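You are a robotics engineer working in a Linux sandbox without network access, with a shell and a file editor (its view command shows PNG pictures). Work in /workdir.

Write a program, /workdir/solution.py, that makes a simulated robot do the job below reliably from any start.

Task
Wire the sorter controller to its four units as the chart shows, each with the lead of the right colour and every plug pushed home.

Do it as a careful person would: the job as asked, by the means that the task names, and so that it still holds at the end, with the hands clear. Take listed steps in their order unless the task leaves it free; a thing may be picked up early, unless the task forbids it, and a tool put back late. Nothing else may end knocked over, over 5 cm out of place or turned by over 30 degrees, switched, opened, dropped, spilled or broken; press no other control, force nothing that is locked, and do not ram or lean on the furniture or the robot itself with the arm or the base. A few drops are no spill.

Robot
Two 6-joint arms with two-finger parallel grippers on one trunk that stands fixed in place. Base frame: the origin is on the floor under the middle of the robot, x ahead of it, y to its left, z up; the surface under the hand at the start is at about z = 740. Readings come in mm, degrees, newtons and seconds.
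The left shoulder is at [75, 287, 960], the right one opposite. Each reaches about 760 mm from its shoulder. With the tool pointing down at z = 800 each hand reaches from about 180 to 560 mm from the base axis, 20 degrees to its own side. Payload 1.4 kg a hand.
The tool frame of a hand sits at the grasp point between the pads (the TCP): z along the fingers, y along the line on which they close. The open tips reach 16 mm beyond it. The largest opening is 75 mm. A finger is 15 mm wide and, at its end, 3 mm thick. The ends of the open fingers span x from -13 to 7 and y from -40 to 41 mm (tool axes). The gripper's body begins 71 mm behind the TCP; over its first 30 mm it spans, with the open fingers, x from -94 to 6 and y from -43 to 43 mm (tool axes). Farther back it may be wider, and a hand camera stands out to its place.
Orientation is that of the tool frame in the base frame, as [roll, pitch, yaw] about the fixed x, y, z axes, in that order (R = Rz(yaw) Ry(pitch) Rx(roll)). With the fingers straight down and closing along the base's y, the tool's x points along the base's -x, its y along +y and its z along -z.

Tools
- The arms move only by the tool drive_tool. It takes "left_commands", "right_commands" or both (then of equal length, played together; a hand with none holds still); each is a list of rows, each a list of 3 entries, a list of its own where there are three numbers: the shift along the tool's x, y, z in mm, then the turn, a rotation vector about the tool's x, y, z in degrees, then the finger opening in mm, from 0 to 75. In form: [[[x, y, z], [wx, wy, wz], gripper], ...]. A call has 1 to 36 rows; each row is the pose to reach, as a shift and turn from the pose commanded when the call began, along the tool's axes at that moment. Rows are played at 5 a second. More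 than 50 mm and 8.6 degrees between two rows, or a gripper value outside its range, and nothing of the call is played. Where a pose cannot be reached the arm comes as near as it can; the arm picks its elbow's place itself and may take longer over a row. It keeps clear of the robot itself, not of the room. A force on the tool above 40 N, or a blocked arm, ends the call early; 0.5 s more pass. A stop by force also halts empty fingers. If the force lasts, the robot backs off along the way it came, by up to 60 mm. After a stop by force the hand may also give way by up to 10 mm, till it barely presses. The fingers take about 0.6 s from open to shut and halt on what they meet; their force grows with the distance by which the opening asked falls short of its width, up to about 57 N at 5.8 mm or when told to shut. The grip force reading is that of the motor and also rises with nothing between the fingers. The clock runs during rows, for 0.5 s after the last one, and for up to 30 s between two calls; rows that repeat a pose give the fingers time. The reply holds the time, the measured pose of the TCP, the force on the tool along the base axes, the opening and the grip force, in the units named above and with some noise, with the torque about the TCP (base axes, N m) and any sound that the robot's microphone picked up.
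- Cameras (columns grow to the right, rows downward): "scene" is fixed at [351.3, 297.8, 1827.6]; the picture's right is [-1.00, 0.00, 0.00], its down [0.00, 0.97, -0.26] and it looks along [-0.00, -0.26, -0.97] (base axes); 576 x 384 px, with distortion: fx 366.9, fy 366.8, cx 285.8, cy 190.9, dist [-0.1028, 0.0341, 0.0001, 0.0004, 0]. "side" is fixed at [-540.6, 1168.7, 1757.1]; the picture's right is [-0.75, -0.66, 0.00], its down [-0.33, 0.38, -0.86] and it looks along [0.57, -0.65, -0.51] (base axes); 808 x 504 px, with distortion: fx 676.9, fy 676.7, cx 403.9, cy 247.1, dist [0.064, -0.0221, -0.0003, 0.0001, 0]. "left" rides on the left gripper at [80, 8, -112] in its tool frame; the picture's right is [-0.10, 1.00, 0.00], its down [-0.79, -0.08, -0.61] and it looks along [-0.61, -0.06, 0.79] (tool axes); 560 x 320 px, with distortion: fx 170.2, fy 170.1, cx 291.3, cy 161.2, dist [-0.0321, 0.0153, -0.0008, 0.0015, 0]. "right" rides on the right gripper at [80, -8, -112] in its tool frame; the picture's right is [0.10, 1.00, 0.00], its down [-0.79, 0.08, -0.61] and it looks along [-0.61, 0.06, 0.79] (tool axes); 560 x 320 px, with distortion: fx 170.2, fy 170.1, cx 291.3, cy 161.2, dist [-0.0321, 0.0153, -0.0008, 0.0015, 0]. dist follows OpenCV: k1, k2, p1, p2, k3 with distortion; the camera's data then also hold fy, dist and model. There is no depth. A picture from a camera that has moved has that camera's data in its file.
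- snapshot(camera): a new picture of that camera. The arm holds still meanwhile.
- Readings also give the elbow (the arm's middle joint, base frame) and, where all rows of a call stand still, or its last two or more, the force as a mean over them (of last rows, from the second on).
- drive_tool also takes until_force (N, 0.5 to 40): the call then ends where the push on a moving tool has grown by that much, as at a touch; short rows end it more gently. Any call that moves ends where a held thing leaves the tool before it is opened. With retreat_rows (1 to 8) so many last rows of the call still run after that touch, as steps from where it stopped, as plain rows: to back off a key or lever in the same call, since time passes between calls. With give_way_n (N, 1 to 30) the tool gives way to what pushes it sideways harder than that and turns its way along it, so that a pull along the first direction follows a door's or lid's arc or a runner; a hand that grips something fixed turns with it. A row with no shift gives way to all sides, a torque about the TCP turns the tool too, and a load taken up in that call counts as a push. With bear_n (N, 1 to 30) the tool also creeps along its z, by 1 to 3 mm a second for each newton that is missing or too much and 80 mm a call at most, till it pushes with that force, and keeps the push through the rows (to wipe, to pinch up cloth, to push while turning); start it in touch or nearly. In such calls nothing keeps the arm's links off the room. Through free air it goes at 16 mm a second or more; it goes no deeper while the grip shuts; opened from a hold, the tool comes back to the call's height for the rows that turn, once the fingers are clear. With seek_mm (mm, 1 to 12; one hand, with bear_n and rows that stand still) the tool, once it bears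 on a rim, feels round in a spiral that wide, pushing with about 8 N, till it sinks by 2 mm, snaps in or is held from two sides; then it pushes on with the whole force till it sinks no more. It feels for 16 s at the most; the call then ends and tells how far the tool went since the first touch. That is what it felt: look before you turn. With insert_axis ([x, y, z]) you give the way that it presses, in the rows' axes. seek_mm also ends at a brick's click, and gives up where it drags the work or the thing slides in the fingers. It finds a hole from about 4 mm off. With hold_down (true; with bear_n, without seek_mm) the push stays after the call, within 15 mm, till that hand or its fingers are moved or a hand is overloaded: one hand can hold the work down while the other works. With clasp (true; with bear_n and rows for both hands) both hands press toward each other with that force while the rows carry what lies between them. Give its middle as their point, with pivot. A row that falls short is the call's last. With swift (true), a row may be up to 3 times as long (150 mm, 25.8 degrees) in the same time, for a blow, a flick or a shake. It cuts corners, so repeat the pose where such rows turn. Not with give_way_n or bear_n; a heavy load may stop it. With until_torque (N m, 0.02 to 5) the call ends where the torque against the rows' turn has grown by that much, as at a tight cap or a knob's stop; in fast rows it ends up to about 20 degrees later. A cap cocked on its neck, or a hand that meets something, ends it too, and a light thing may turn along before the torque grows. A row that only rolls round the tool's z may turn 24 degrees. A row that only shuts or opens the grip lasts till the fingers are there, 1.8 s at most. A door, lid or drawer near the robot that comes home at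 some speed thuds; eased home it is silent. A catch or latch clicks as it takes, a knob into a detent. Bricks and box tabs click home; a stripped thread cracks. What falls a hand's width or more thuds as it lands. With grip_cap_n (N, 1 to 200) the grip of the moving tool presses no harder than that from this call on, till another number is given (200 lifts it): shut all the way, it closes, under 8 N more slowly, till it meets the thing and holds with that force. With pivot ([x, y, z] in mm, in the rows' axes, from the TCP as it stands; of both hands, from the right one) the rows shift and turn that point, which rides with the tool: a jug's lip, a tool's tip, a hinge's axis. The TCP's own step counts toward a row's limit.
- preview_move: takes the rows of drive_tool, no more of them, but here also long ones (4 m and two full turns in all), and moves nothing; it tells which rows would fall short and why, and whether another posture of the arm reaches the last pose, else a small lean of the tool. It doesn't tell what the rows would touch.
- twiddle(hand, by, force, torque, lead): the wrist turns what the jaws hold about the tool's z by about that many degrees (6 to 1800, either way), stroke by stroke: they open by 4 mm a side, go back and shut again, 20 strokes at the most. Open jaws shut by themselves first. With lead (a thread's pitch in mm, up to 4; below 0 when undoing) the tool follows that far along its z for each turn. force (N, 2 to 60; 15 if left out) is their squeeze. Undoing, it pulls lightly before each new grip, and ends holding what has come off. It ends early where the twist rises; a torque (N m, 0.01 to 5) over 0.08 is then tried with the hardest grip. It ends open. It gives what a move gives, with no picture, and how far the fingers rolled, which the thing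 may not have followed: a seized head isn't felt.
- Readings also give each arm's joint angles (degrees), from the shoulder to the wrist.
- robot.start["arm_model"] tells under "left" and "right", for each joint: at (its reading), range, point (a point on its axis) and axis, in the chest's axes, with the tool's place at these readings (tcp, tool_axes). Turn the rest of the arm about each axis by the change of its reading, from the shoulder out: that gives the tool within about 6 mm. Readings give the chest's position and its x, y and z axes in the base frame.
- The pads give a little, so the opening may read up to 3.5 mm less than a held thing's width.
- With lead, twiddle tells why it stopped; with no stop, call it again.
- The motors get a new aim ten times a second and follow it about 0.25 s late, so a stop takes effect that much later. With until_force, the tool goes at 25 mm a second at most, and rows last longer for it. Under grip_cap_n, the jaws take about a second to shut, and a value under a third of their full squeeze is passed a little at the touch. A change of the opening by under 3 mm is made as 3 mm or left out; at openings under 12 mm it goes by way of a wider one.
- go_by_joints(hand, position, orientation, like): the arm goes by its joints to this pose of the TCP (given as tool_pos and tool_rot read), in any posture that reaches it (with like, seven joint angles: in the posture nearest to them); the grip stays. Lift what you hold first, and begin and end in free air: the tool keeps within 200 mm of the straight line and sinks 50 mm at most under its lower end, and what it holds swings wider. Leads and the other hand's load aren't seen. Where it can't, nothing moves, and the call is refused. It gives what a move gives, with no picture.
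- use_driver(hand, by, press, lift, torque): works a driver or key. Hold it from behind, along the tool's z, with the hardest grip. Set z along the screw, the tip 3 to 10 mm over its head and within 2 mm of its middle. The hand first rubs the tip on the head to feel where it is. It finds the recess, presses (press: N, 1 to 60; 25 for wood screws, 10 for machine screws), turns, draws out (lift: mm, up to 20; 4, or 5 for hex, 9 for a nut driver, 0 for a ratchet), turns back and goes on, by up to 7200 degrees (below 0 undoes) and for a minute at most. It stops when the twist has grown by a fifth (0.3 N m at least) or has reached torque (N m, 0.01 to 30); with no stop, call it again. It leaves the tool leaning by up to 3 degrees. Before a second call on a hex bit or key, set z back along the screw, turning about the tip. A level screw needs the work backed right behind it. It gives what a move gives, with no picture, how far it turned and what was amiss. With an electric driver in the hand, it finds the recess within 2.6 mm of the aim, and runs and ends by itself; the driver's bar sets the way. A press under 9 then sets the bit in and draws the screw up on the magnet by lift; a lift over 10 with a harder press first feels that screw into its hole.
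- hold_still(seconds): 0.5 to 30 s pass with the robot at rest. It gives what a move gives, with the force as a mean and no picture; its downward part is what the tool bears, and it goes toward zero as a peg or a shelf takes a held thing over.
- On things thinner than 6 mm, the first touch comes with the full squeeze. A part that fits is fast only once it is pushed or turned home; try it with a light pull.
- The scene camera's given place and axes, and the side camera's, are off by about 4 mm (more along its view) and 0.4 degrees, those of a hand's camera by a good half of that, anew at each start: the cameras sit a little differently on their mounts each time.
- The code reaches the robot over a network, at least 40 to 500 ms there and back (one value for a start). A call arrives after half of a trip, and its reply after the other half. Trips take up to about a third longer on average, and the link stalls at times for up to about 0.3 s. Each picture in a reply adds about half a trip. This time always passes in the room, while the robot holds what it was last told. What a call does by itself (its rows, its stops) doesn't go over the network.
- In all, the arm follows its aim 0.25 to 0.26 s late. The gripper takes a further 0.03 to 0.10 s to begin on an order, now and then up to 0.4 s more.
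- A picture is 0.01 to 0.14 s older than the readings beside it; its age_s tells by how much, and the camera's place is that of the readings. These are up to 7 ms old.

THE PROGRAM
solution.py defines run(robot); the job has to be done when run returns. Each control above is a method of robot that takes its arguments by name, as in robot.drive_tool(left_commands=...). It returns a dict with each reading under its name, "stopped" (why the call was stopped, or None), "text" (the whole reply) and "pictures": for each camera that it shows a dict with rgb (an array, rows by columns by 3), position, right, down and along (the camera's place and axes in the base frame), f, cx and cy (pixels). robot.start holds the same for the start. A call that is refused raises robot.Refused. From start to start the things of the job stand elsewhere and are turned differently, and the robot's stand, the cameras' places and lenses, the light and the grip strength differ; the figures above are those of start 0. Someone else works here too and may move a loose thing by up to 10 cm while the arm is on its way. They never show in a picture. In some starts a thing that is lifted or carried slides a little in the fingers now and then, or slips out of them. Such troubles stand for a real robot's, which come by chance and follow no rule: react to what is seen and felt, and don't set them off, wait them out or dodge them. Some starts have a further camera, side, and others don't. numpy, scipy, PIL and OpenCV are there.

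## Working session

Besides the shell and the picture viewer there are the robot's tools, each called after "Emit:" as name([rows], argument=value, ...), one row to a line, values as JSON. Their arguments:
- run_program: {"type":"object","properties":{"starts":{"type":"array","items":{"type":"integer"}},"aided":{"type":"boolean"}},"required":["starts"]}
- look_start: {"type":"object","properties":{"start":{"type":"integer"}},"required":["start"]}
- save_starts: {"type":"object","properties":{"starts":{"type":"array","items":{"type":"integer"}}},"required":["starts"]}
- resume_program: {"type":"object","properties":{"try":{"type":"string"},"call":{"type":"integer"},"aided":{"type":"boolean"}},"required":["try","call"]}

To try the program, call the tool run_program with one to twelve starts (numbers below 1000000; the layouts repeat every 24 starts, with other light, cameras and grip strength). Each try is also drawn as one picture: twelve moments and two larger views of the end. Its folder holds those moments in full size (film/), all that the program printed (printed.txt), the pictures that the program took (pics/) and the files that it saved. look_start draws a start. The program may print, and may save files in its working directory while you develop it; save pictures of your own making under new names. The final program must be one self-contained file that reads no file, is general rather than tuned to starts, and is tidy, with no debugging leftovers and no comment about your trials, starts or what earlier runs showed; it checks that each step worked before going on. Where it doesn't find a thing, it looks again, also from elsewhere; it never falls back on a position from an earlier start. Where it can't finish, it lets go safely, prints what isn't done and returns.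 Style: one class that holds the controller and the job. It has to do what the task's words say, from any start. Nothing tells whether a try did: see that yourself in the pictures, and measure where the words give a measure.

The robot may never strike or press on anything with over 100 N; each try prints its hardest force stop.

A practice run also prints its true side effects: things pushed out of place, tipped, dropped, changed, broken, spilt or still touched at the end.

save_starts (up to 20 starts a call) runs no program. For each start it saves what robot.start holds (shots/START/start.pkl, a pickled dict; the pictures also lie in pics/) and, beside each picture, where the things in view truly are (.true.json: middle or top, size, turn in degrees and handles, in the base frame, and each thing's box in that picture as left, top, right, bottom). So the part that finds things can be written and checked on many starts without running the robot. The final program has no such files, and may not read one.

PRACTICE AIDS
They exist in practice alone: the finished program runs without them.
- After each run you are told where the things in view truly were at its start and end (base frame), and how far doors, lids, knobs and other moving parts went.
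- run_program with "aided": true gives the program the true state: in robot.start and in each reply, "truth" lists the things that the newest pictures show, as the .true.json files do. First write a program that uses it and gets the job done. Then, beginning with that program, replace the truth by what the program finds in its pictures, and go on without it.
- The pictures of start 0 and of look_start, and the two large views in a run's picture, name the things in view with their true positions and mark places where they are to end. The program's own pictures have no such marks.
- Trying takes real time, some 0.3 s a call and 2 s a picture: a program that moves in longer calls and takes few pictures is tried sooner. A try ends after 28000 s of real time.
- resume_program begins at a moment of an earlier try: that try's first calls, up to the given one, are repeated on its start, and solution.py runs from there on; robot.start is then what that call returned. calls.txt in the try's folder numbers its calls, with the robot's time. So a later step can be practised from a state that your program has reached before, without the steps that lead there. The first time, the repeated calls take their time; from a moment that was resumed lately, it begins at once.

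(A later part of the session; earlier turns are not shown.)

```bash
cd /workdir && cat src/50_plugs.py src/60_plan.py
```

```text
    # ------------------------------------------------------------------ finding plugs

    def mark_white(self, view):
        """Adds the map of white: what is pale and brighter than the bench around it."""
        view.boxes = np.zeros(view.free.shape, np.uint8)
        for number, solid in enumerate(self.row_solids(), 1):
            self.paint_solid(view, view.boxes, solid, number)
        view.boxes = cv2.dilate(view.boxes, np.ones((3, 3)))
        plain = view.free * (view.boxes == 0) * (view.pale > 0.5) * (view.brightness > 0.5)
        corner, cell, size = np.array([-330.0, -690.0]), 3.0, (150, 460)
        cells = corner + cell * self.grid(*map(np.arange, size))
        cells = self.pixels(view, np.c_[cells, np.full(len(cells), 7.0)]).reshape(*size, 2)
        shade, known = self.sample(view.brightness, cells), self.sample(np.float32(plain), cells) > 0.99
        spread = [cv2.GaussianBlur(np.float32(layer), (0, 0), 8) + 1e-4 for layer in (shade * known, known)]
        shade = np.uint8(np.clip(np.where(known, shade, spread[0] / spread[1]) * 130, 0, 255))
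        shade = np.float32(cv2.medianBlur(shade, 21)) / 130
        rows, columns = np.indices(view.free.shape)
        places, view.depth = self.on_plane(view, np.stack([columns, rows], -1), 7.0)
        view.places, view.depth = places.reshape(*rows.shape, 3), view.depth.reshape(rows.shape)
        ground = self.sample(shade, np.clip((view.places[..., :2] - corner) / cell, 0, np.subtract(size, 1))[..., ::-1])
        view.colours["white"] = np.float32(view.pale * np.clip((view.brightness / ground - 1.05) / 0.1, 0, 1))

    def mark_crossings(self, view):
        """Adds for each colour the map of the other leads, and lets it run on beneath them."""
        seen, view.others = {colour: view.colours[colour] for colour in self.CHART}, {}
        for colour, match in seen.items():
            others = np.max([seen[other] for other in seen if other != colour], axis=0) * (view.boxes == 0)
            view.others[colour] = cv2.dilate(others, np.ones((3, 3))) * (1 - match)
            closed = cv2.morphologyEx(match, cv2.MORPH_CLOSE, cv2.getStructuringElement(cv2.MORPH_ELLIPSE, (13, 13)))
            view.colours[colour] = np.maximum(match, np.minimum(closed, view.others[colour]))

    def evidence(self, view, colour, place):
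        """Two layers: 1 on a plug's colour, -1 off it and 0 where there is no telling; and what may hide it."""
        match = view.colours[colour]
        signs = (2 * match - 1) * view.unblocked
        same = [number for number, box in enumerate(self.BOXES, 1) if box[4] == colour]
        signs[np.isin(view.boxes, same)] = 0
        if place[0] > 0:
            signs[(view.boxes > 0) & (match < 0.5)] = 0
        return np.float32(np.dstack([signs, view.others[colour] * (1 - match) * view.unblocked]))

    def plug_template(self, view, colour, pose):
        """Weights for the evidence around a plug in that pose, and their upper left pixel."""
        def outline(points):
            return self.pixels(view, self.apply(pose, points))

        def taper(*rings):
            return outline([(x, r * np.cos(a), r * np.sin(a)) for x, r in rings for a in np.arange(8) * np.pi / 4])

        low, high = self.body_solid()
        body = self.grid(*zip(low, high))
        around = outline(self.grid(*zip(low - (12, 4, 3), high + (7, 4, 3))))
        if around.min() < -999:
            return None, None
        corner = np.floor(around.min(0)) - 2
        layers = np.zeros(np.int32(around.max(0) - corner + 4)[::-1], np.uint8)
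        parts = [(around, 1), (taper((-28, 4.5), (-48, 5.5)), 0), (taper((-28, 4.2), (-42, 2.8)), 2)]
        if colour == "white":
            parts += [(outline(body), 0), (outline(body[body[:, 2] > 0]), 2)]
        else:
            parts += [(outline(body), 2)]
        for pixels, layer in parts:
            self.paint(layers, pixels - corner, layer)
        inside, outside = layers == 2, layers == 1
        return np.float32(inside / max(1, inside.sum()) - outside / max(1, outside.sum())), corner

    def match_plug(self, view, signs, colour, middle, yaw, pitch):
        """Score and pose of the best place near the middle for a plug with these angles."""
        lean = np.radians(pitch)
        height = 14 * abs(np.sin(lean)) + 7 * np.cos(lean)
        centre = self.on_plane(view, self.pixels(view, middle[None]), height)[0][0]
        pose = self.pose(centre, yaw, pitch) @ self.pose((14, 0, 0))
        template, corner = self.plug_template(view, colour, pose)
        if template is None or template.size > 90000:
            return -2.0, pose
        play = int(2 + 8 * view.focus[0] / np.linalg.norm(centre - view.pose[:3, 3]))
        window = np.indices(np.array(template.shape) + 2 * play)[::-1].transpose(1, 2, 0) + corner - play
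        shown, hidden = cv2.split(self.sample(signs, window, cv2.INTER_NEAREST))
        excused = np.minimum(1.5 * cv2.matchTemplate(hidden, np.maximum(template, 0), cv2.TM_CCORR), 0.6)
        _, score, _, shift = cv2.minMaxLoc(cv2.matchTemplate(shown, template, cv2.TM_CCORR) + excused)
        pose[:3, 3] += self.on_plane(view, self.pixels(view, centre[None]) + shift - play, height)[0][0] - centre
        return score, pose

    def find_plugs(self, view, colour, near=None, within=60.0):
        """The plugs of a colour that lie on the bench in a picture, the likeliest first."""
        mask = (view.colours[colour] > 0.5) & (view.unblocked > 0)
        if colour in ("white", "blue"):
            mask &= view.boxes == 0
        mask = np.uint8(mask)
        for socket in set(self.CHART[colour]) & set(self.seated):
            low, high = self.apply(self.socket_pose(socket), [(-46, -11, -10), (0, 11, 10)])
            self.paint_solid(view, mask, (low, high), 0)
        thickness = cv2.distanceTransform(mask, cv2.DIST_L2, 5) * view.depth / view.focus[0]
        x, y = view.places[..., 0], view.places[..., 1]
        bulky = cv2.distanceTransform(np.uint8(thickness < 14), cv2.DIST_L2, 5) * view.depth / view.focus[0] < 30
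        beyond = x > np.where(np.abs(y) < 325, 88, 150)
        thickness[(x < -270) | beyond | (np.abs(y) > 505) | (view.depth > 480) | bulky] = 0
        if near is not None:
            thickness[np.hypot(x - near[0], y - near[1]) > within] = 0
        plugs = []
        while thickness.max() > (3.0 if colour == "white" else 3.8) and len(plugs) < 10:
            middle = view.places[np.unravel_index(thickness.argmax(), thickness.shape)]
            thickness[np.hypot(x - middle[0], y - middle[1]) < 16] = 0
            plugs.append(self.measure_plug(view, colour, middle))
        found = []
        for plug in sorted(plugs, key=lambda plug: -plug.score):
            if plug.score > 1.25 and all(self.apart(plug, other) > 24 for other in found):
                found.append(plug)
        return found

    def tail(self, view, colour, pose):
        """How much more of a lead shows behind a plug in that pose than before it."""
        back, aside = self.grid(np.arange(18, 62, 3.0), np.linspace(-1, 1, 21)).T
        eye, shares = self.apply(np.linalg.inv(pose), view.pose[:3, 3]), []
        for way in (-1, 1):
            points = np.c_[way * back - 14, aside * (2 + 0.012 * (back - 18) ** 2), 0.08 * (18 - back)]
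            open_to_view = ~self.behind([self.body_solid()], eye, points, -3.0)
            seen = self.sample(view.colours[colour], self.pixels(view, self.apply(pose, points))) * open_to_view
            shares.append(seen.reshape(-1, 21).max(1).sum() / max(4, open_to_view[10::21].sum()))
        return min(shares[0], 1.0) - min(shares[1], 1.0)

    def measure_plug(self, view, colour, middle):
        """Fits a plug lying on the bench to a patch of its colour."""
        signs = self.evidence(view, colour, middle)
        matches = [self.match_plug(view, signs, colour, middle, yaw, 0) for yaw in range(-180, 180, 15)]
        score, pose = max(matches, key=lambda match: match[0] + 0.4 * self.tail(view, colour, match[1])
                          + 0.08 * match[1][0, 0])
        for turns, pitches in (((-8, -4, 0, 4, 8), (0,)), ((-4, 0, 4), (0, 10, 20))):
            if score > 0.7:
                middle, yaw = self.apply(pose, (-14, 0, 0)), self.angles(pose)[0]
                matches = [(*self.match_plug(view, signs, colour, middle, yaw + turn, pitch), pitch)
                           for turn in turns for pitch in pitches]
                score, pose, _ = max(matches, key=lambda match: match[0] - 0.004 * match[2])
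        plug = SimpleNamespace(colour=colour, pose=pose, score=score + 0.3 * self.tail(view, colour, pose), view=view)
        if plug.score > 1.1:
            fitted, agree = self.refine(view, pose)
            plug.pose, plug.score = fitted if agree > 0.7 else pose, plug.score + 0.8 * (agree - 0.75)
        return plug

    def refine(self, view, pose):
        """A lying plug's pose after a fit of its edges, and how well they agree."""
        prior = np.diag([0.03, 0.03, 0.07, 2, 2, 0.5]) ** 2
        found = self.fit(view, self.plug_edges, np.linalg.inv(view.pose) @ pose, prior, (3, 2, 1.5))
        return view.pose @ found.pose, found.agree

    def attitudes(self, plug):
        """The poses with the nose or the tail in the air that would look like the plug in its picture."""
        middle, yaw = self.apply(plug.pose, (-14, 0, 0)), self.angles(plug.pose)[0]
        signs, poses = self.evidence(plug.view, plug.colour, middle), []
        for pitch in (-30, -20, -10, 10, 20):
            matches = [self.match_plug(plug.view, signs, plug.colour, middle, yaw + turn, pitch) for turn in range(-42, 43, 6)]
            poses += [self.refine(plug.view, pose)[0] for _, pose in sorted(matches, key=lambda match: -match[0])[:3]]
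        return poses

    def apart(self, plug, other):
        return np.linalg.norm(self.apply(plug.pose, (-14, 0, 0)) - self.apply(other.pose, (-14, 0, 0)))

    # ------------------------------------------------------------------ room and reach

    def socket_pose(self, socket, x=0.0, y=0.0, z=0.0):
        return self.pose((x, self.SOCKETS[socket] + y, self.SOCKET_Z + z))

    def hand_points(self, opening):
        """Points on the fingers, the gripper's body and the camera, in the tool frame."""
        shares = np.linspace(0, 0.5, 5)[:, None, None, None]
        finger = (self.FINGER[:, None] * shares + self.FINGER * (1 - shares)).reshape(-1, 3) + (0, opening / 2, 0)
        blocks = [self.grid(*np.linspace(low, high, 7).T) for low, high in self.HAND_BLOCKS]
        return np.vstack([finger, finger * (1, -1, 1), *blocks])

    @staticmethod
    def distance(points, solids):
        """How near the points come to any of the solids; below zero if inside."""
        return min(np.maximum(low - points, points - high).max(1).min() for low, high in solids)

    def clearance(self, pose, opening):
        """How far the hand keeps from the boxes, the seated plugs and the other things on the bench."""
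        seated = [((-50, self.SOCKETS[socket] - 8, 30), (0, self.SOCKETS[socket] + 8, 45)) for socket in self.seated]
        return self.distance(self.apply(pose, self.hand_points(opening)), [*self.row_solids(), *seated, *self.KEEP_OUT])

    def neighbours(self, plug):
        return [other for plugs in self.loose.values() for other in plugs if other is not plug]

    def elbow_room(self, pose, opening, plug):
        """How far the hand keeps from the loose plugs but this one."""
        points = self.apply(pose, self.hand_points(opening))
        solids = [self.body_solid(), ((-42, -4, -7), (12, 4, 4))]
        return min([50.0] + [self.distance(self.apply(np.linalg.inv(other.pose), points), solids)
                             for other in self.neighbours(plug)])

    def ease(self, hand, pose):
        """How easily a hand takes a pose; below zero if it is out of reach."""
        aim, limits = self.as_read(hand, pose), self.arms[hand].limits
        joints, miss = self.solve_joints(hand, aim)
        if miss > 1 or np.minimum(joints - limits[:, 0], limits[:, 1] - joints).min() < 5:
            return -50.0
        points = self.apply(aim, self.hand_points(0))
        margin = np.maximum(points[:, 0] - self.ROBOT_FRONT[0], points[:, 2] - self.ROBOT_FRONT[1]).min()
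        return min(joints[2] - 35, 3 * (168 - joints[2]), 100.0 if margin > 0 else margin)

    def best_hand(self, *poses):
        """The hand that takes all the poses most easily, and how easily; the one at work is preferred."""
        eases = {hand: min(self.ease(hand, pose) for pose in poses) for hand in self.HANDS}
        hand = max(eases, key=lambda hand: eases[hand] + 12 * (eases[hand] > 12 and not self.arms[hand].parked))
        return hand, eases[hand]

    def seat_pose(self, socket):
        """The tool's pose with a plug pushed home."""
        return self.hand_pose(self.apply(self.socket_pose(socket), self.GRIP))

    def new_grasp(self, **choices):
        """A way to take a plug: the plain one, but for the given choices."""
        plain = dict(hand=None, tilt=self.TILT, slant=1, opening=30, aside=0, roll=0, crossed=False)
        return SimpleNamespace(**{**plain, **choices})

    def grasp_pose(self, pose, grasp, back=0.0, up=0.0):
        """The tool's pose at the grip on a plug in that pose, or so far back and up from it."""
        yaw, pitch, _ = self.angles(pose)
        x, y, z = self.apply(pose, self.GRIP)
        lowest = 0.5 + grasp.opening / 2 * abs(np.sin(np.radians(grasp.roll)))
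        tip = self.apply(self.pose((x, y, max(z, lowest)), yaw), (-back, grasp.aside, up))
        return self.hand_pose(tip, yaw, grasp.tilt + np.clip(pitch, -14, 5), grasp.roll)

    def grasp_path(self, pose, grasp):
        return [self.grasp_pose(pose, grasp, back * grasp.slant, up) for back, up in (*self.APPROACH, (0, 0))]

    def plan_grasp(self, plug, socket):
        """The hand, its stance and its opening for a plug, or None if the fingers cannot get at it."""
        for tilt, slant in self.STANCES:
            grasp = self.new_grasp(tilt=tilt, slant=slant, crossed=self.crossed(plug) > 0.07)
            if self.fit_fingers(plug, grasp):
                path = self.grasp_path(plug.pose, grasp)
                for poses in ([path[0], path[3], self.seat_pose(socket)], path[::3]):
                    grasp.hand, ease = self.best_hand(*poses)
                    if min(ease, self.ease(grasp.hand, path[1])) >= 0:
                        return grasp
        return None

    def fit_fingers(self, plug, grasp):
        """Sets a grasp's opening, shift and roll to suit the room round a plug; tells whether any do."""
        for rolls in ((0,), (-12, 12)):
            options = []
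            for grasp.roll in rolls:
                for grasp.opening, grasp.aside in ((34, 0), (30, 0), (30, 2), (30, -2), (26, 0), (26, 2), (26, -2)):
                    path = self.grasp_path(plug.pose, grasp)[1:]
                    if all(self.clearance(pose, grasp.opening) > 4 for pose in path[::-1]):
                        room = min(self.elbow_room(path[-1], grasp.opening, plug), grasp.opening / 2 - 8 - abs(grasp.aside))
                        options.append((room, grasp.opening, grasp.aside, grasp.roll))
            if options and max(options)[0] > 1.5:
                _, grasp.opening, grasp.aside, grasp.roll = max(options)
                return True
        return False

    def suits(self, hand, grip, socket):
        """Whether the hand can push a plug home as it holds it."""
        pose = self.socket_pose(socket) @ np.linalg.inv(grip)
        low = self.apply(pose, self.hand_points(15))[:, 2].min()
        log(self.robot.n, "   suits", f1((self.clearance(pose, 15), low, self.ease(hand, pose))))  # dbg
        return self.holds_plug(hand) and self.clearance(pose, 15) > 2 and low > 20 and self.ease(hand, pose) > -5

    # ------------------------------------------------------------------ order of work

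    def colour_of(self, socket):
        return next(colour for colour, sockets in self.CHART.items() if socket in sockets)

    def empty_sockets(self, colour):
        return [socket for socket in self.CHART[colour] if socket not in self.seated]

    def plug_for(self, socket):
        """The loose plug that belongs in a socket, as it was last seen, or None."""
        colour = self.colour_of(socket)
        plugs, (inner, outer) = self.loose[colour], self.CHART[colour]
        side = np.sign(self.SOCKETS[outer])
        plugs = sorted(plugs, key=lambda plug: side * plug.pose[1, 3])
        if len(plugs) == 1 and len(self.empty_sockets(colour)) == 2:
            return plugs[0] if (side * plugs[0].pose[1, 3] > 215) == (socket == outer) else None
        return plugs[0 if socket == inner else -1] if plugs else None

    def lane_gap(self, socket, pose):
        """How far the grip on a plug in that pose is from the lead that hangs from a socket."""
        x, y, _ = self.apply(pose, self.GRIP)
        return np.hypot(min(x + 85, 0), y - self.SOCKETS[socket])

    def covers(self, socket, pose):
        """How much the lead from a socket would be in the way of a plug in that pose.

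        Where it hangs in the air this goes up to 1; where it sags toward its other end, to 0.3.
        """
        toward = sum(self.SOCKETS[end] - self.SOCKETS[socket] for end in self.CHART[self.colour_of(socket)])
        aside = np.linspace(0, min(abs(toward), 200), 50)
        course = np.c_[-np.interp(aside, *self.SAG), self.SOCKETS[socket] + np.sign(toward) * aside]
        gap = np.linalg.norm(course - self.apply(pose, self.GRIP)[:2], axis=1).min()
        return max(np.clip((44 - self.lane_gap(socket, pose)) / 24, 0, 1), np.clip((36 - gap) / 60, 0, 0.3))

    def crossed(self, plug):
        """The share of a plug's length along which other leads show on both its sides."""
        sides = [self.apply(plug.pose, self.grid(np.arange(-30, 21, 2.0), [y], [5])) for y in (-12, 12)]
        return min(self.sample(plug.view.others[plug.colour], self.pixels(plug.view, side)).mean() for side in sides)

    def strain(self, plug, socket, y):
        """What speaks against taking a plug to that place: it would tug at its other end, or drag that off the bench."""
        end = next(end for end in self.CHART[plug.colour] if end != socket)
        if end in self.seated:
            return 3 * max(0, abs(y - self.SOCKETS[end]) - 320)
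        others = [other.pose[:2, 3] for other in self.loose[plug.colour] if other is not plug]
        return sum((0.3 if min(x, plug.pose[0, 3]) > -125 else 5) * max(0, abs(y - place) - abs(plug.pose[1, 3] - place) - 80)
                   for x, place in others)

    def free_spot(self, plug, socket, hand, tilt):
        """A clear place for a plug that the hand reaches at that tilt, and from which it can go to its socket."""
        def cost(spot):
            x, y = spot[:2, 3]
            crowd = sum(max(0, 55 - np.hypot((x - other.pose[0, 3]) / 2, y - other.pose[1, 3]))
                        for other in self.neighbours(plug))
            lanes = sum(self.covers(other, spot) * (5 if other in self.seated else 1) for other in self.SOCKETS if other != socket)
            ways = 0.15 * abs(y - self.SOCKETS[socket]) + 0.6 * abs(y - plug.pose[1, 3])
            return 6 * crowd + 200 * lanes + self.strain(plug, socket, y) + ways - x

        spots = sorted((self.pose((x, y, 7)) for x, y in self.grid((-28, -45, -65, -85), np.arange(-430, 431, 5.0))), key=cost)
        for spot in spots[:120]:
            tip = self.apply(spot, self.GRIP)
            reached = all(self.ease(hand, self.hand_pose(tip + (0, 0, up), 0, tilt)) > 0 for up in (0, self.CARRY_HEIGHT))
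            if reached and self.best_hand(self.hand_pose(tip), self.seat_pose(socket))[1] > 0:
                return spot
        return spots[0]

    def cost(self, socket):
        """What speaks against filling a socket next.

        The controller's ends come first, for they lie close together and the other ends would
        shove them into each other; if it can be helped, no lead is hung or drawn over a loose plug.
        """
        plug, cost = self.plug_for(socket), 2.0 * self.failures[socket]
        if plug is None:
            return cost - 3
        inner, outer = self.CHART[plug.colour]
        if socket == outer:
            cost += 3 * (inner not in self.seated) + 4 * any(ends[0] not in self.seated for ends in self.CHART.values())
        low, high = sorted((plug.pose[1, 3], self.SOCKETS[socket]))
        for other in self.neighbours(plug):
            cost += 3 * self.covers(socket, other.pose) + 1.2 * (low < other.pose[1, 3] < high)
        cost += 8 * self.crossed(plug) + 30 * (self.waits_for.get(socket) in self.open_sockets())
        cost -= np.interp(plug.pose[0, 3], (-140, -90), (0.7, 0)) + 12 * self.stranded(plug) * (self.failures[socket] < 2)
        return cost + 0.4 * self.arms[self.HANDS[int(self.SOCKETS[socket] < 0)]].parked

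    def stranded(self, plug):
        """Whether a plug lies at the bench's edge or deep among the boxes, where later leads would cut it off."""
        x, y = plug.pose[:2, 3]
        return bool(x < -152 or x > (12 if abs(y) < 352 else 70))

    def open_sockets(self):
        return [socket for socket in self.SOCKETS
                if socket not in self.seated and self.failures[socket] < self.MOST_FAILURES]

    def in_lane(self, socket):
        """The other sockets whose loose plugs lie where this one's lead would hang."""
        plugs = {other: self.plug_for(other) for other in self.open_sockets() if other != socket}
        return [other for other, plug in plugs.items()
                if plug is not None and self.covers(socket, plug.pose) > 0.5 and self.shifts[other] < 3]

    def next_step(self):
        """The socket whose plug is next, and whether that goes in or only out of the way."""
        socket = min(self.open_sockets(), key=self.cost)
        plug = self.plug_for(socket)
        if plug is None:
            return socket, True
        urgent = self.stranded(plug)
        if self.in_lane(socket) and not urgent:
            socket, urgent = self.in_lane(socket)[0], True
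        inner = self.CHART[self.colour_of(socket)][0]
        early = urgent and socket != inner and inner in self.open_sockets() and self.shifts[socket] < 3
        return socket, not (early or self.in_lane(socket))
```

```bash
cd /workdir && cat src/70_find.py
```

```text
    # ------------------------------------------------------------------ searching

    def view_pose(self, x, y):
        """A pose from which the hand's camera has a good view of a place on the bench."""
        return self.hand_pose((np.clip(x - 85, -175, -45), np.clip(y, -430, 430), self.FREE_HEIGHT),
                              0, np.interp(x, (-170, -70), (18, 30)))

    def view_from(self, pose, hand=None):
        """Looks from a pose and notes the plugs that lie in view."""
        hand = hand or self.best_hand(pose)[0]
        self.travel(hand, pose, 75.0)
        view = self.look(hand)
        if view.placed:
            self.note_loose(view)
        log(self.robot.n, "view", hand, f1(self.tip(hand)), "%.2f" % view.match.agree, *["%s%s%.1f(%d,%d,%d,%d)" % (c[0], "*" * (p.view is view), p.score, *p.pose[:2, 3], *self.angles(p.pose)[:2]) for c in self.CHART for p in self.loose[c]])  # dbg
        return view

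    def note_loose(self, view):
        """Brings the list of loose plugs up to date; what a far view shows counts for less."""
        for colour, known in self.loose.items():
            wanted, fresh = len(self.empty_sockets(colour)), []
            for plug in self.find_plugs(view, colour) if wanted else ():
                if self.in_plain_view(view, plug.pose):
                    fresh.append(plug)
                elif all(self.apart(plug, other) > 35 for other in known):
                    plug.score -= 0.2
                    fresh.append(plug)
            for plug in known:
                plug.score -= 0.3 * self.in_plain_view(view, plug.pose)
            plugs = []
            for plug in sorted(fresh + known, key=lambda plug: -plug.score - 0.3 * (plug.view is view)):
                if plug.score > 1.2 and all(self.apart(plug, other) > (24 if plug.view is other.view else 110)
                                            for other in plugs):
                    plugs.append(plug)
            self.loose[colour] = plugs[:wanted]

    def in_plain_view(self, view, pose):
        """Whether a plug in that pose would show whole, near and away from the picture's rim."""
        ends = self.apply(pose, [(5, 0, 5), (-14, 0, 5), (-45, 0, 5)])
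        seen = self.apply(np.linalg.inv(view.pose), ends[1])
        return bool(np.linalg.norm(seen) < 350 and self.unit(seen)[2] > 0.68
                    and self.sample(view.free, self.pixels(view, ends)).min() > 0.9)

    def locate(self, socket):
        """The plug for a socket, just seen from near by; it is searched for if it is not where it was."""
        plug = self.plug_for(socket)
        expected = plug.pose[:2, 3] if plug else (-40, np.clip(1.6 * self.SOCKETS[socket], -400, 400))
        places, visited = sorted(self.SEARCH, key=lambda place: np.hypot(*np.subtract(place, expected)))[:10], []
        while places and len(visited) < 16:
            if plug is not None and not self.among(plug.pose[:2, 3], visited):
                places = [plug.pose[:2, 3], plug.pose[:2, 3] + (85, 0)] + places
            visited.append(places.pop(0))
            pose, grasp = self.view_pose(*visited[-1]), plug and self.plan_grasp(plug, socket)
            view = self.view_from(pose, grasp.hand if grasp and self.ease(grasp.hand, pose) > 0 else None)
            plug = self.plug_for(socket)
            if plug is not None and plug.view is view and self.among(plug.pose[:2, 3], visited):
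                return plug
        return None

    @staticmethod
    def among(place, places):
        return any(np.hypot(*np.subtract(place, other)) < 60 for other in places)

    def follow_plug(self, view, plug):
        """Updates a plug's pose from a close picture; tells whether it still seems to lie there.

        A picture from close behind tells the heading and the side well, but not the distance.
        """
        seen = [other for other in self.find_plugs(view, plug.colour, plug.pose[:2, 3], 45) if other.score > 1.4]
        fits = [self.refine(view, other.pose) for other in [plug] + seen[:1]]
        pose, agree = max(fits, key=lambda fit: fit[1] + 0.06 * (fit is fits[0]))
        log(self.robot.n, "   follow", "%.2f" % view.match.agree, *[f1(p[:3, 3]) + f1(self.angles(p)) + "%.2f" % a for p, a in fits], *["%.2f" % o.score for o in seen])  # dbg
        if agree < 0.67:
            tilted, better = max((self.refine(view, pose) for pose in self.attitudes(plug)),
                                 key=lambda fit: fit[1] + self.refine(plug.view, fit[0])[1])
            if better > max(0.7, agree + 0.15) and abs(self.angles(np.linalg.inv(plug.pose) @ tilted)[0]) > 12:
                log(self.robot.n, "   tilted", f1(tilted[:3, 3]), f1(self.angles(tilted)), "%.2f" % better)  # dbg
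                plug.pose = tilted
                return True
        if agree > 0.68 or (seen and self.apart(seen[0], plug) > 6):
            pose = pose if agree > 0.68 else seen[0].pose
            step = np.linalg.inv(plug.pose) @ pose
            (along, aside, _), turn = self.apply(step, (-14, 0, 0)) + (14, 0, 0), self.angles(step)[0]
            lies_still = abs(along) < 15 and abs(aside) < 6 and abs(turn) < 12
            plug.pose = plug.pose @ self.pose((-14, aside, 0), turn) @ self.pose((14, 0, 0)) if lies_still else pose
        return bool(seen) or agree > (0.3 if plug.colour == "white" else 0.5)

    def inspect(self, y):
        """Looks down on the sockets round that place and notes how far their plugs stand out."""
        pose = self.hand_pose((-50, y, self.FREE_HEIGHT), 0, 22)
        hand = self.best_hand(pose)[0]
        self.travel(hand, pose, 75.0)
        view = self.look(hand)
        if not view.placed:
            return
        for socket in [socket for socket, place in self.SOCKETS.items() if abs(place - y) < 100]:
            pose, agree, share = self.measure_seat(view, socket)
            if socket in self.seated or agree > 0.45: log(self.robot.n, "   seat", socket, "%.1f %.2f %.2f row %.2f" % (-pose[0, 3], agree, share, view.match.agree))  # dbg
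            if share < -0.5 or (share < 0.3 and agree < 0.42):
                self.seated.pop(socket, None)
            elif agree > (0.55 if socket in self.seated else 0.68):
                self.seated[socket] = -pose[0, 3]
            if self.seated.get(socket, np.inf) > 3.5:
                self.latched.discard(socket)
        self.note_loose(view)

    def measure_seat(self, view, socket):
        """The pose of a socket's plug, how well its edges agree, and from -1 to 1 whether its colour shows."""
        prior = np.diag([0.005, 0.015, 0.03, 2, 0.5, 0.3]) ** 2
        fits = [self.fit(view, self.plug_edges, np.linalg.inv(view.pose) @ self.socket_pose(socket, -gap), prior, (2, 1.5))
                for gap in (0, 3, 6, 9)]
        found = max(fits, key=lambda fit: fit.agree + 0.03 * (fit is fits[0]))
        top = self.project(view, self.apply(found.pose, self.grid((-22, -14, -6), (-4, 0, 4), [7])))
        signs = self.evidence(view, self.colour_of(socket), (0, 0))[..., 0]
        return view.pose @ found.pose, found.agree, self.sample(signs, top).mean()

    def trace(self, plug):
        """The course of a plug's lead in the picture that showed it: x, y, heading and how well it shows."""
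        view, step = plug.view, 6.0
        signs = np.where((view.unblocked > 0) & (view.boxes == 0), view.colours[plug.colour], 0.25)
        signs = cv2.GaussianBlur(np.float32(signs), (0, 0), 0.7)
        starts = self.grid(np.arange(-6, 7, 2.0), np.radians(np.arange(-20, 21, 10.0)))
        places = self.apply(plug.pose, [(-40, aside, 0) for aside in starts[:, 0]])[:, :2]
        paths = np.c_[places, np.radians(self.angles(plug.pose)[0]) + starts[:, 1], np.zeros(len(starts))][:, None]
        scores, bends = np.zeros(len(paths)), np.radians([-18, -9, -3, 3, 9, 18])
        for number in range(26):
            paths, scores = np.repeat(paths, len(bends), 0), (scores[:, None] - 2 * bends ** 2).ravel()
            heading = paths[:, -1, 2] + np.resize(bends, len(paths))
            places = paths[:, -1, :2] - step * np.c_[np.cos(heading), np.sin(heading)]
            shown = self.sample(signs, self.pixels(view, np.c_[places, np.full(len(places), max(2.5, 6.0 - number))]))
            paths = np.concatenate([paths, np.c_[places, heading, shown][:, None]], axis=1)
            order = np.argsort(-(scores + shown))
            distinct = np.unique(np.round(paths[order, -1, :3] / (1.5, 1.5, 0.15)), axis=0, return_index=True)[1]
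            kept = order[np.sort(distinct)[:80]]
            paths, scores = paths[kept], (scores + shown)[kept]
        course = paths[0, 1:]
        course[:, 2] = np.degrees(np.convolve(np.pad(course[:, 2], 1, "edge"), np.ones(3) / 3, "valid"))
        return course
```

```bash
cd /workdir && cat src/80_job.py
```

```text
    # ------------------------------------------------------------------ handling plugs

    def holds_plug(self, hand):
        return 11.0 < self.reading[hand + "_width"] < 17.5

    def let_go(self, hand, opening=28.0):
        """Opens the fingers and draws the hand back and up."""
        self.set_fingers(hand, opening, grip_cap_n=200)
        x = self.tip(hand)[0]
        self.move(hand, self.pose((-4 if x > -120 else 4, 0, 22)) @ self.tool(hand), *self.way_up(hand), step=16)

    def hover(self, hand, pose, opening):
        """Takes the empty hand to a pose in free air; one that was parked gets its bearings there."""
        was_parked = self.arms[hand].parked
        self.travel(hand, pose, opening)
        if was_parked:
            self.look(hand)

    def pick(self, plug, grasp):
        """Takes a plug from the bench; gives its pose in the tool frame, or None."""
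        hand = grasp.hand
        self.hover(hand, self.grasp_path(plug.pose, grasp)[0], grasp.opening)
        for station, step in ((1, 24), (2, 8)):
            self.move(hand, self.grasp_path(plug.pose, grasp)[station], step=step)
            if not (self.follow_plug(self.look(hand), plug) or station == 2) or not self.fit_fingers(plug, grasp):
                return None
            self.arms[hand].opening = grasp.opening
        miss = self.come_down(plug.pose, grasp)
        if miss[2] < 5:
            self.close_on(plug.pose, grasp, miss)
        if self.reading[hand + "_width"] > self.BARE_GRIP:  # a lead is under the fingers or between them
            self.set_fingers(hand, grasp.opening)
            self.sweep(plug, grasp)
            self.close_on(plug.pose, grasp, self.come_down(plug.pose, grasp))
        if not self.holds_plug(hand):
            self.let_go(hand, grasp.opening)
            return None
        view = self.look(hand)
        grip = np.linalg.inv(self.tool(hand)) @ plug.pose
        squared = self.pose(self.apply(grip, (-19, 0, 0)) * (1, 0, 1)) @ np.diag([-1.0, 1, -1, 1])
        pitch = np.degrees(np.arctan2(-grip[2, 0], -grip[0, 0]))
        return self.measure_grip(view, squared @ self.pose(pitch=pitch) @ self.pose((19, 0, 0)), ())

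    def come_down(self, pose, grasp):
        """Goes the last of the way to the grip on a plug; gives by how much the fingertips miss it."""
        self.move(grasp.hand, self.grasp_pose(pose, grasp), step=4.5)
        self.look(grasp.hand)
        miss = self.apply(np.linalg.inv(pose), self.tip(grasp.hand)) - self.GRIP
        log(self.robot.n, "   miss", f1(miss), self.reading[grasp.hand + "_wrist_force"])  # dbg
        return miss - (0, grasp.aside, 0)

    def sweep(self, plug, grasp):
        """Shoves a lead that lies across a plug back from the grip, if there is room for that."""
        path = [self.grasp_pose(plug.pose, grasp, back, up) for back, up in self.SWEEP]
        room = min(min(self.clearance(pose, grasp.opening), self.elbow_room(pose, grasp.opening, plug)) for pose in path)
        log(self.robot.n, "   sweep %.1f" % room)  # dbg
        if room > 1.5:
            self.move(grasp.hand, *path, step=6)
            grasp.crossed = False

    def close_on(self, pose, grasp, miss):
        """Makes up for a miss and shuts the fingers on a plug, unless they are too high for it."""
        def touches():
            return self.reading[hand + "_wrist_force"][2] > 6

        hand = grasp.hand
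        for _ in range(2):
            if abs(miss[0]) > 3.5 or abs(miss[1]) > 4 or (miss[2] > 2.5 and not touches()):
                miss = self.come_down(pose, grasp)
        if touches():
            self.move(hand, self.tool(hand))
        if miss[2] < 6.5:
            self.set_fingers(hand, 0.0, grip_cap_n=200)
            log(self.robot.n, "   shut", self.reading[hand + "_width"], self.reading[hand + "_grasp_force"])  # dbg

    def measure_grip(self, view, grip, slips=((0, 2.5), (0, -2.5), (-12, 0), (-6, 0), (6, 0), (12, -1), (18, -2))):
        """Where the held plug sits in the tool frame; it may have slipped from its grip by a pitch and a rise."""
        def fitted(start, spread):
            found = self.fit(view, self.plug_edges, np.linalg.inv(view.on_tool) @ start, np.diag(spread) ** 2,
                             (2.5, 2, 1.5), np.ones_like(view.free))
            return view.on_tool @ found.pose, found.agree

        def merit(fit):
            slip = np.linalg.inv(grip) @ fit[0]
            odds = 0.03 * abs(self.angles(slip)[1]) + 0.05 * abs(slip[2, 3]) + 0.5 * max(0, slip[2, 3] - 2)
            return np.log(self.cross_edges(view, fit[0]) + 0.025).sum() + fit[1] - odds

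        fits = [fitted(grip @ self.pose((0, y, 0)), (0.01, 0.01, 0.01, 0.3, 1.2, 0.5)) for y in (0, -2.2, 2.2)]
        best = max(fits, key=lambda fit: fit[1] + 0.05 * (fit is fits[0]))
        grip = grip @ self.pose((0, (np.linalg.inv(grip) @ best[0])[1, 3], 0))
        fits = [fitted(grip, (0.01, 0.035, 0.01, 1.0, 0.7, 1.2))]
        fits += [fitted(grip @ self.pose((0, 0, rise), 0, pitch), (0.01, 0.06, 0.01, 0.7, 0.7, 1.2)) for pitch, rise in slips]
        found, agree = max(fits, key=lambda fit: merit(fit) + 0.25 * (fit is fits[0]))
        D = np.linalg.inv(grip) @ found; log(self.robot.n, "   grip", f1(D[:3, 3]), f1(self.angles(D)), "%.2f" % agree, "tip", f1(self.apply(np.linalg.inv(found), self.FINGERTIP)), "row %.2f" % view.match.agree); self.robot.note("grip", view.pose @ np.linalg.inv(view.on_tool) @ found)  # dbg
        return found if agree > 0.5 else grip

    def cross_edges(self, view, grip):
        """The contrast at the three edges of a held plug that tell its pitch."""
        contrasts = []
        for x, z, across in ((-0.4, 6.6, (1, 3, 5)), (-27.6, 6.6, (4, 5, 6)), (-27.6, -6.6, (4, 5, 6))):
            edge = self.grid([x], np.sort(np.outer((-1, 1), across), None), [z])
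            pixels = self.project(view, self.apply(np.linalg.inv(view.on_tool) @ grip, edge))
            normal = 0.8 * self.unit(pixels[-1] - pixels[0])[::-1] * (-1, 1)
            sides = [self.sample(view.tone, pixels + way * normal, cv2.INTER_CUBIC) for way in (1, -1)]
            contrasts.append(np.linalg.norm(np.mean(sides[0] - sides[1], axis=0)))
        return np.array(contrasts)

    def draw_out(self, hand, grip):
        """The pose, nose down and as far back as can be, in which a held plug is out from under a lead."""
        pose = self.tool(hand) @ grip
        nose, (yaw, pitch, _) = self.apply(pose, (13, 0, 2)), self.angles(pose)
        for back in (45, 35, 25, 15, 0):
            pose = self.pose(nose, yaw) @ self.pose((-back, 0, 0), 0, min(pitch, -16)) @ self.pose((-13, 0, 0))
            tool = pose @ np.linalg.inv(grip)
            if self.ease(hand, tool) > -5 and self.clearance(tool, 15) > 4:
                return [pose]
        return []

    def carry(self, hand, grip, place, crossed=False):
        """Takes the held plug over the others to a pose; a crossed one is first drawn out from under the lead."""
        stations = [self.tool(hand) @ grip] + (self.draw_out(hand, grip) if crossed else [])
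        x, y, z = stations[-1][:3, 3]
        back = min(x - 12, -55) if x > -100 else x + 6
        height = self.CARRY_HEIGHT if abs(y - place[1, 3]) > 15 else max(place[2, 3], 30) + 5
        stations.append(self.pose((back - x, 0, max(0, 30 - z))) @ stations[-1])
        stations.append(self.pose((0, 0, height - stations[-1][2, 3])) @ stations[-1])
        stations.append(self.pose((min(0, -65 - place[0, 3]), 0, height - place[2, 3])) @ place)
        self.move(hand, *[station @ np.linalg.inv(grip) for station in (*stations[1:], place)], step=18)
        return self.holds_plug(hand)

    def put_down(self, hand, grip, plug, socket, crossed=False):
        """Lays the held plug on a clear place, to be taken afresh."""
        tilt = np.degrees(np.arctan2(grip[2, 0], -grip[2, 2]))
        low_tilt = np.clip(tilt, 20, 42)
        spot = self.free_spot(plug, socket, hand, low_tilt) @ self.pose(pitch=low_tilt - tilt)
        lowest = np.vstack([self.grid(*zip(*self.body_solid())), self.apply(np.linalg.inv(grip), self.FINGERTIP)])
        spot[2, 3] += 1 - self.apply(spot, lowest)[:, 2].min()
        log(self.robot.n, "put down", f1(spot[:3, 3]), round(tilt))  # dbg
        if self.carry(hand, grip, self.pose((0, 0, 14)) @ spot, crossed):
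            self.look(hand)
            self.move(hand, spot @ np.linalg.inv(grip), step=6)
        self.release(hand, grip, plug)

    def release(self, hand, grip, plug):
        """Lets go, and expects the plug on the bench below the hand."""
        plug.pose = self.pose((*(self.tool(hand) @ grip)[:2, 3], 7))
        self.let_go(hand, 30.0)

    def plan_pinch(self, plug):
        """A way to pinch a plug's lead: the hand, its pose and opening and the length up to the plug; or None."""
        view, course, options = plug.view, self.trace(plug), []
        shown = np.convolve(course[:, 3], np.ones(5) / 5, "same")
        ways = self.grid((0, -20, 20, -35, 35, -50, 50), (25, 5, 40), (0, -12, 12, -24, 24), (28, 21, 16))
        penalties = np.abs(ways - (0, 25, 0, 28)) @ (1, 1, 5, 2)
        for number, (x, y, heading, _) in enumerate(course):
            around = self.apply(self.pose((x, y, 3), heading), self.grid(np.arange(-12, 13, 3.0), np.arange(-20, 21, 2.0), [0]))
            crowd = self.sample(view.others[plug.colour], self.pixels(view, around)).mean()
            cost = 4 * number + 1500 * crowd + 100 * (1 - shown[number])
            if number > 2 and shown[number] > 0.35 and crowd < 0.1 and x > -205:
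                options += [(cost + penalty, number, *way) for penalty, way in zip(penalties, ways)]
        for _, number, skew, tilt, roll, opening in sorted(options):
            x, y, heading, _ = course[number]
            pose = self.hand_pose((x, y, 0), heading + skew, tilt, roll)
            rooms = (self.clearance(self.pose((0, 0, up)) @ pose, opening) for up in (0, 30, 60))
            if all(room > 3.5 for room in rooms) and self.elbow_room(pose, opening, None) > 3:
                hand, ease = self.best_hand(pose)
                if ease > 0:
                    log(self.robot.n, "haul", hand, number, f1(course[number]), skew, tilt, roll, opening)  # dbg
                    return SimpleNamespace(hand=hand, pose=pose, opening=opening, length=46 + 6 * number)
        log(self.robot.n, "no haul", f1(shown))  # dbg
        return None

    def aim_pinch(self, pinch, plug):
        """Moves a pinch along the first line of sight until it meets the lead in a second picture."""
        view, seen = self.look(pinch.hand), self.apply(pinch.pose, self.FINGERTIP) + (0, 0, 2.5)
        sight = plug.view.pose[:3, 3] - seen
        shifts = np.outer(np.arange(-8, 40, 0.5), sight / sight[2])
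        shown = self.sample(view.colours[plug.colour], self.pixels(view, seen + shifts))
        shown = np.convolve(shown, np.bartlett(13) / 6, "same")
        x, y, z = shifts[np.argmax(shown - 0.008 * np.abs(shifts[:, 2]))]
        pose = self.pose((x, y, max(0, z - 8))) @ pinch.pose
        log(self.robot.n, "   aim", f1((x, y, z)), "%.2f %.1f" % (shown.max(), self.clearance(pose, pinch.opening)))  # dbg
        if self.clearance(pose, pinch.opening) > 1 and self.ease(pinch.hand, pose) > -5:
            pinch.pose = pose

    def haul(self, plug, socket):
        """Draws a plug that the fingers cannot get at to a clear place by its lead."""
        pinch = self.plan_pinch(plug)
        if pinch is None:
            return False
        hand, spot = pinch.hand, self.pose((-20, 0, 0)) @ self.free_spot(plug, socket, pinch.hand, 25)
        self.hover(hand, self.pose((0, 0, self.FREE_HEIGHT)) @ pinch.pose, pinch.opening)
        self.move(hand, self.pose((0, 0, 45)) @ pinch.pose, step=16)
        self.aim_pinch(pinch, plug)
        for up, step in ((18, 10), (0, 4)):
            self.move(hand, self.pose((0, 0, up)) @ pinch.pose, step=step)
            self.look(hand)
        for depth in (3, 5, 8):
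            self.arms[hand].opening = 13.0
            self.move(hand, self.pose((0, 0, -depth)) @ pinch.pose, step=2)
            self.set_fingers(hand, 0.0, grip_cap_n=20)
            log(self.robot.n, "   pinch", self.reading[hand + "_width"], f1(self.tip(hand)), self.reading[hand + "_wrist_force"])  # dbg
            if self.reading[hand + "_width"] > 2:
                break
        pinched = self.holds_lead(hand, plug.colour)
        if pinched:
            back = min(pinch.length, spot[0, 3] + 145)
            aside = np.sqrt(pinch.length ** 2 - back ** 2) * np.sign(self.tip(hand)[1] - plug.pose[1, 3])
            end = self.hand_pose((spot[0, 3] - back, spot[1, 3] + aside, 10), np.degrees(np.arctan2(-aside, back)), 12)
            self.move(hand, self.pose((-15, 0, 10)) @ pinch.pose, end, step=12)
            plug.pose = spot
        self.let_go(hand, pinch.opening)
        return pinched

    def holds_lead(self, hand, colour):
        """Whether the shut fingers hold a single lead, and no lead of another colour runs out of them."""
        view, tool = self.look(hand), self.tool(hand)
        x, y, z = self.tip(hand)
        ahead = self.pose((x, y, max(z, 0) + 2.5), np.degrees(np.arctan2(-tool[0, 1], tool[1, 1])))
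        pixels = self.pixels(view, self.apply(ahead, self.grid((5, 8, 11), np.arange(-3, 3.1, 1.0), [0])))
        shares = {other: self.sample(view.colours[other], pixels).mean() for other in self.CHART}
        log(self.robot.n, "   pinched", {c: round(float(v), 2) for c, v in shares.items()})  # dbg
        return 0.8 < self.reading[hand + "_width"] < 4.8 and max(shares.values()) <= max(shares[colour], 0.15)

    # ------------------------------------------------------------------ plugging in

    def pin_place(self, hand, pin, socket):
        """Where the pin's end is, from the middle of the socket's mouth."""
        return (np.linalg.inv(self.socket_pose(socket)) @ self.tool(hand) @ pin)[:3, 3]

    def press_pin(self, hand, pin, socket, places, pushes):
        poses = [self.socket_pose(socket, *place) @ np.linalg.inv(pin) for place in places]
        return self.press(hand, poses, pushes, pin[:3, 3])

    def feel_for_socket(self, hand, pin, socket, height, side):
        """Rubs the pin to and fro over the box's face toward a height; tells whether the socket caught it."""
        x, y, z = self.pin_place(hand, pin, socket)
        sweep = side * np.r_[8 * np.sin(np.arange(1, 18) * np.pi / 4), 11, 13, 13]
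        heights = np.interp(np.arange(len(sweep)), (1, 14), (z, height))
        self.press_pin(hand, pin, socket, np.c_[np.full(len(sweep), x), sweep, heights], np.full(len(sweep), 2.5))
        log(self.robot.n, "   feel", height, f1((x, y, z)), f1(self.pin_place(hand, pin, socket)))  # dbg
        return abs(self.pin_place(hand, pin, socket)[1]) < 3.8

    def push(self, hand, pin, socket, force):
        """One straight push, or pull, that rises to a force and falls off again; tells whether nothing stopped it."""
        shares = np.array([0.15, 0.45, 0.75, 1, 1, 0.65, 0.3, 0.1])
        ahead = np.outer(np.minimum(1.4 * np.arange(len(shares)), 4), (np.sign(force), 0, 0))
        went_on = self.press_pin(hand, pin, socket, self.pin_place(hand, pin, socket) + ahead, shares * force)
        log(self.robot.n, "   push", force, 0, f1(self.pin_place(hand, pin, socket)), self.heard)  # dbg
        return went_on

    def push_home(self, hand, pin, socket, forces=(22, 27), entered=False):
        """Pushes a plug in, harder each time, until it snaps; tells whether it has entered its socket."""
        start = self.pin_place(hand, pin, socket)[0]
        self.heard.discard("snap")
        for force in forces:
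            if not self.push(hand, pin, socket, force):
                self.push(hand, pin, socket, 16)
            if "snap" in self.heard:
                self.latched.add(socket)
            entered = entered or socket in self.latched or self.pin_place(hand, pin, socket)[0] > start + 1.8
            if socket in self.latched or not entered:
                break
        return entered

    def leave_seated(self, hand, pin, socket):
        """Takes the push off a plug, lets go and looks how it sits."""
        self.press(hand, [self.tool(hand)] * 2, (0, 0), pin[:3, 3])
        self.let_go(hand)
        self.seated[socket] = 0.0 if socket in self.latched else self.seated.get(socket, 3.0)
        self.inspect(self.SOCKETS[socket] + (40 if hand == "left" else -40))

    def insert(self, hand, grip, socket):
        """Brings the held plug into its socket; gives its pin's pose in the tool frame, or None."""
        for _ in range(2):
            grip[:] = self.measure_grip(self.look(hand), grip)
            pin = grip @ self.pose((self.PIN[self.colour_of(socket)], 0, 0))
            if not self.suits(hand, grip, socket):
                return None
            self.move(hand, self.socket_pose(socket, -7) @ np.linalg.inv(pin), step=7)
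            trim = (self.pin_place(hand, pin, socket) - (-7, 0, 0)) * 0.6
            self.look(hand)
            self.move(hand, self.socket_pose(socket, *(-trim + (1, 0, 0))) @ np.linalg.inv(pin), step=2.5)
            log(self.robot.n, "   trim", f1(trim))  # dbg
            for number, height in enumerate((0, 2.5, -2.5, 5, -5)):
                if self.feel_for_socket(hand, pin, socket, height, (-1) ** number) and self.push_home(hand, pin, socket):
                    return pin
                if not self.holds_plug(hand) or self.arms[hand].adrift:
                    break
            self.draw_back(hand, grip, socket)
        return None

    def draw_back(self, hand, grip, socket):
        """Draws the held plug straight back from its socket."""
        places = (self.socket_pose(socket, self.STAND_OFF[0]), self.socket_pose(socket, *self.STAND_OFF))
        self.move(hand, *[place @ np.linalg.inv(grip) for place in places], step=7)
        if self.arms[hand].adrift:
            self.resync(hand)

    def take_seated(self, socket, tilt):
        """Grips the plug in a socket; gives the hand and the plug's pose in the tool frame, or None for that."""
        pose = self.socket_pose(socket, -max(0.0, self.seated[socket]))
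        grasp = self.new_grasp(hand=self.best_hand(self.seat_pose(socket))[0], tilt=tilt)
        self.hover(grasp.hand, self.grasp_pose(pose, grasp, 25, 80), grasp.opening)
        self.move(grasp.hand, self.grasp_pose(pose, grasp, 8, 20), step=16)
        self.look(grasp.hand)
        self.close_on(pose, grasp, self.come_down(pose, grasp))
        if self.holds_plug(grasp.hand):
            return grasp.hand, np.linalg.inv(self.tool(grasp.hand)) @ pose
        self.let_go(grasp.hand, grasp.opening)
        return grasp.hand, None

    def push_again(self, socket):
        """Pushes home a plug that stands out of its socket; a fresh, flatter grip frees it and pushes harder."""
        log(self.robot.n, "== push again", socket, self.reading["t"])  # dbg
        hand, grip = self.take_seated(socket, self.TILT + 10)
        if grip is None:
            self.inspect(self.SOCKETS[socket])
            return
        pin = grip @ self.pose((self.PIN[self.colour_of(socket)], 0, 0))
        self.push_home(hand, pin, socket, (22, 27, 31), entered=True)
        self.leave_seated(hand, pin, socket)

    def unplug(self, socket):
        """Takes a plug out again and lays it aside."""
        log(self.robot.n, "== unplug", socket, self.reading["t"])  # dbg
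        hand, grip = self.take_seated(socket, self.TILT)
        if grip is not None:
            pin = grip @ self.pose((self.PIN[self.colour_of(socket)], 0, 0))
            for force in (14, 21, 28):
                if not self.push(hand, pin, socket, -force) or self.pin_place(hand, pin, socket)[0] < -4:
                    break
            self.draw_back(hand, grip, socket)
            plug = SimpleNamespace(colour=self.colour_of(socket), pose=self.tool(hand) @ grip)
            if self.holds_plug(hand) and plug.pose[0, 3] < -20:
                self.put_down(hand, grip, plug, socket)
            else:
                self.let_go(hand)
        self.heard.discard("pop")
        self.latched.discard(socket)
        self.inspect(self.SOCKETS[socket])

    # ------------------------------------------------------------------ the job

    def rescue(self, socket, plug):
        """Gets at a plug that cannot be taken, by its lead or by unplugging the one above; tells whether that helped."""
        self.misses[socket] = 0
        self.rescues[socket] += 1
        above = min(self.seated, key=lambda other: self.lane_gap(other, plug.pose), default=None)
        if self.rescues[socket] % 2 == 0 and above and self.lane_gap(above, plug.pose) < 45:
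            self.waits_for[above] = socket
            self.unplug(above)
            return above not in self.seated and self.rescues[socket] < 5
        return self.haul(plug, socket) and self.rescues[socket] < 3

    def handle(self, socket, plug, plug_in):
        """One try at bringing a plug into its socket, or out of the way; tells whether the job got further."""
        log(self.robot.n, "== connect" if plug_in else "== shift", socket, self.reading["t"])  # dbg
        grasp = self.plan_grasp(plug, socket)
        if grasp is None or self.misses[socket] >= 3:
            return self.rescue(socket, plug)
        log(self.robot.n, "pick", vars(grasp), "%.2f" % self.crossed(plug))  # dbg
        hand, grip = grasp.hand, self.pick(plug, grasp)
        if grip is None:
            self.misses[socket] += 1
            return False
        if not (plug_in and self.suits(hand, grip, socket)):
            self.put_down(hand, grip, plug, socket, grasp.crossed)
            return not plug_in or grasp.tilt < 30
        arrived = self.carry(hand, grip, self.socket_pose(socket, *self.STAND_OFF), grasp.crossed)
        pin = self.insert(hand, grip, socket) if arrived else None
        if pin is not None:
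            self.loose[plug.colour] = [other for other in self.loose[plug.colour] if other is not plug]
            self.leave_seated(hand, pin, socket)
        elif self.holds_plug(hand):
            plug.pose = self.socket_pose(socket)
            self.put_down(hand, grip, plug, socket)
        else:
            self.release(hand, grip, plug)
        return socket in self.seated

    def fill_next(self):
        """Looks at the plug that is next, and handles the one that is next after that look."""
        planned = self.next_step()[0]
        socket, plug_in, plug = planned, True, self.locate(planned)
        if plug is not None:
            socket, plug_in = self.next_step()
            plug = plug if socket == planned else self.locate(socket)
        self.shifts[socket] += not plug_in
        if plug is None:
            self.failures[socket] += 3
            self.inspect(self.SOCKETS[socket])
        elif not self.handle(socket, plug, plug_in):
            self.failures[socket] += 1

    def inspect_row(self):
        self.heard.discard("pop")
        for y in sorted((240, 0, -240), reverse=self.arms["right"].parked):
            self.inspect(y)

    def proud(self):
        """The sockets, worth another push, whose plugs stand out or were not heard to snap."""
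        return [socket for socket, gap in self.seated.items()
                if self.pushes[socket] < (5 if gap > self.HOME else 0 if socket in self.latched else 2)]

    def find_bench(self):
        """Finds the row of boxes and looks along it at the leads; tells whether it was found."""
        for camera in [camera for camera in ("scene", "side", "scene") if camera in self.robot.start["pictures"]]:
            row, score = self.find_row(camera)
            log(self.robot.n, "row", camera, f1(row[:3, 3]), "%.2f" % score)  # dbg
            if score > 0.8:
                self.row = row
                views = [self.view_from(self.view_pose(-90, y), self.HANDS[y < 0]) for y in (370, 100, -100, -370)]
                if any(view.placed for view in views):
                    return True
            for hand in self.HANDS:
                self.park(hand)
        return False

    def fill_sockets(self):
        """Works until a look along the whole row shows every plug home, or nothing is left to try."""
        inspected = False
        for _ in range(self.MOST_STEPS):
            proud = self.proud()
            if "pop" in self.heard or not (proud or self.open_sockets() or inspected):
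                self.inspect_row()
                inspected = True
                continue
            if proud:
                self.pushes[proud[0]] += 1
                stuck = self.pushes[proud[0]] == 3 and proud[0] not in self.latched
                (self.unplug if stuck else self.push_again)(proud[0])
            elif self.open_sockets():
                self.fill_next()
            else:
                return
            inspected = False

    def wire(self):
        try:
            if self.find_bench():
                self.fill_sockets()
            for hand in self.HANDS:
                self.park(hand)
        except self.robot.Refused as refusal:
            print("A move was refused:", refusal)
            for hand in self.HANDS:
                self.let_go(hand)
        undone = [socket for socket in self.SOCKETS if self.seated.get(socket, np.inf) > self.HOME]
        print("Not plugged home: " + ", ".join(undone) if undone else "All eight plugs are home.")
        log("END", self.reading["t"], undone, self.failures, self.shifts)  # dbg
```

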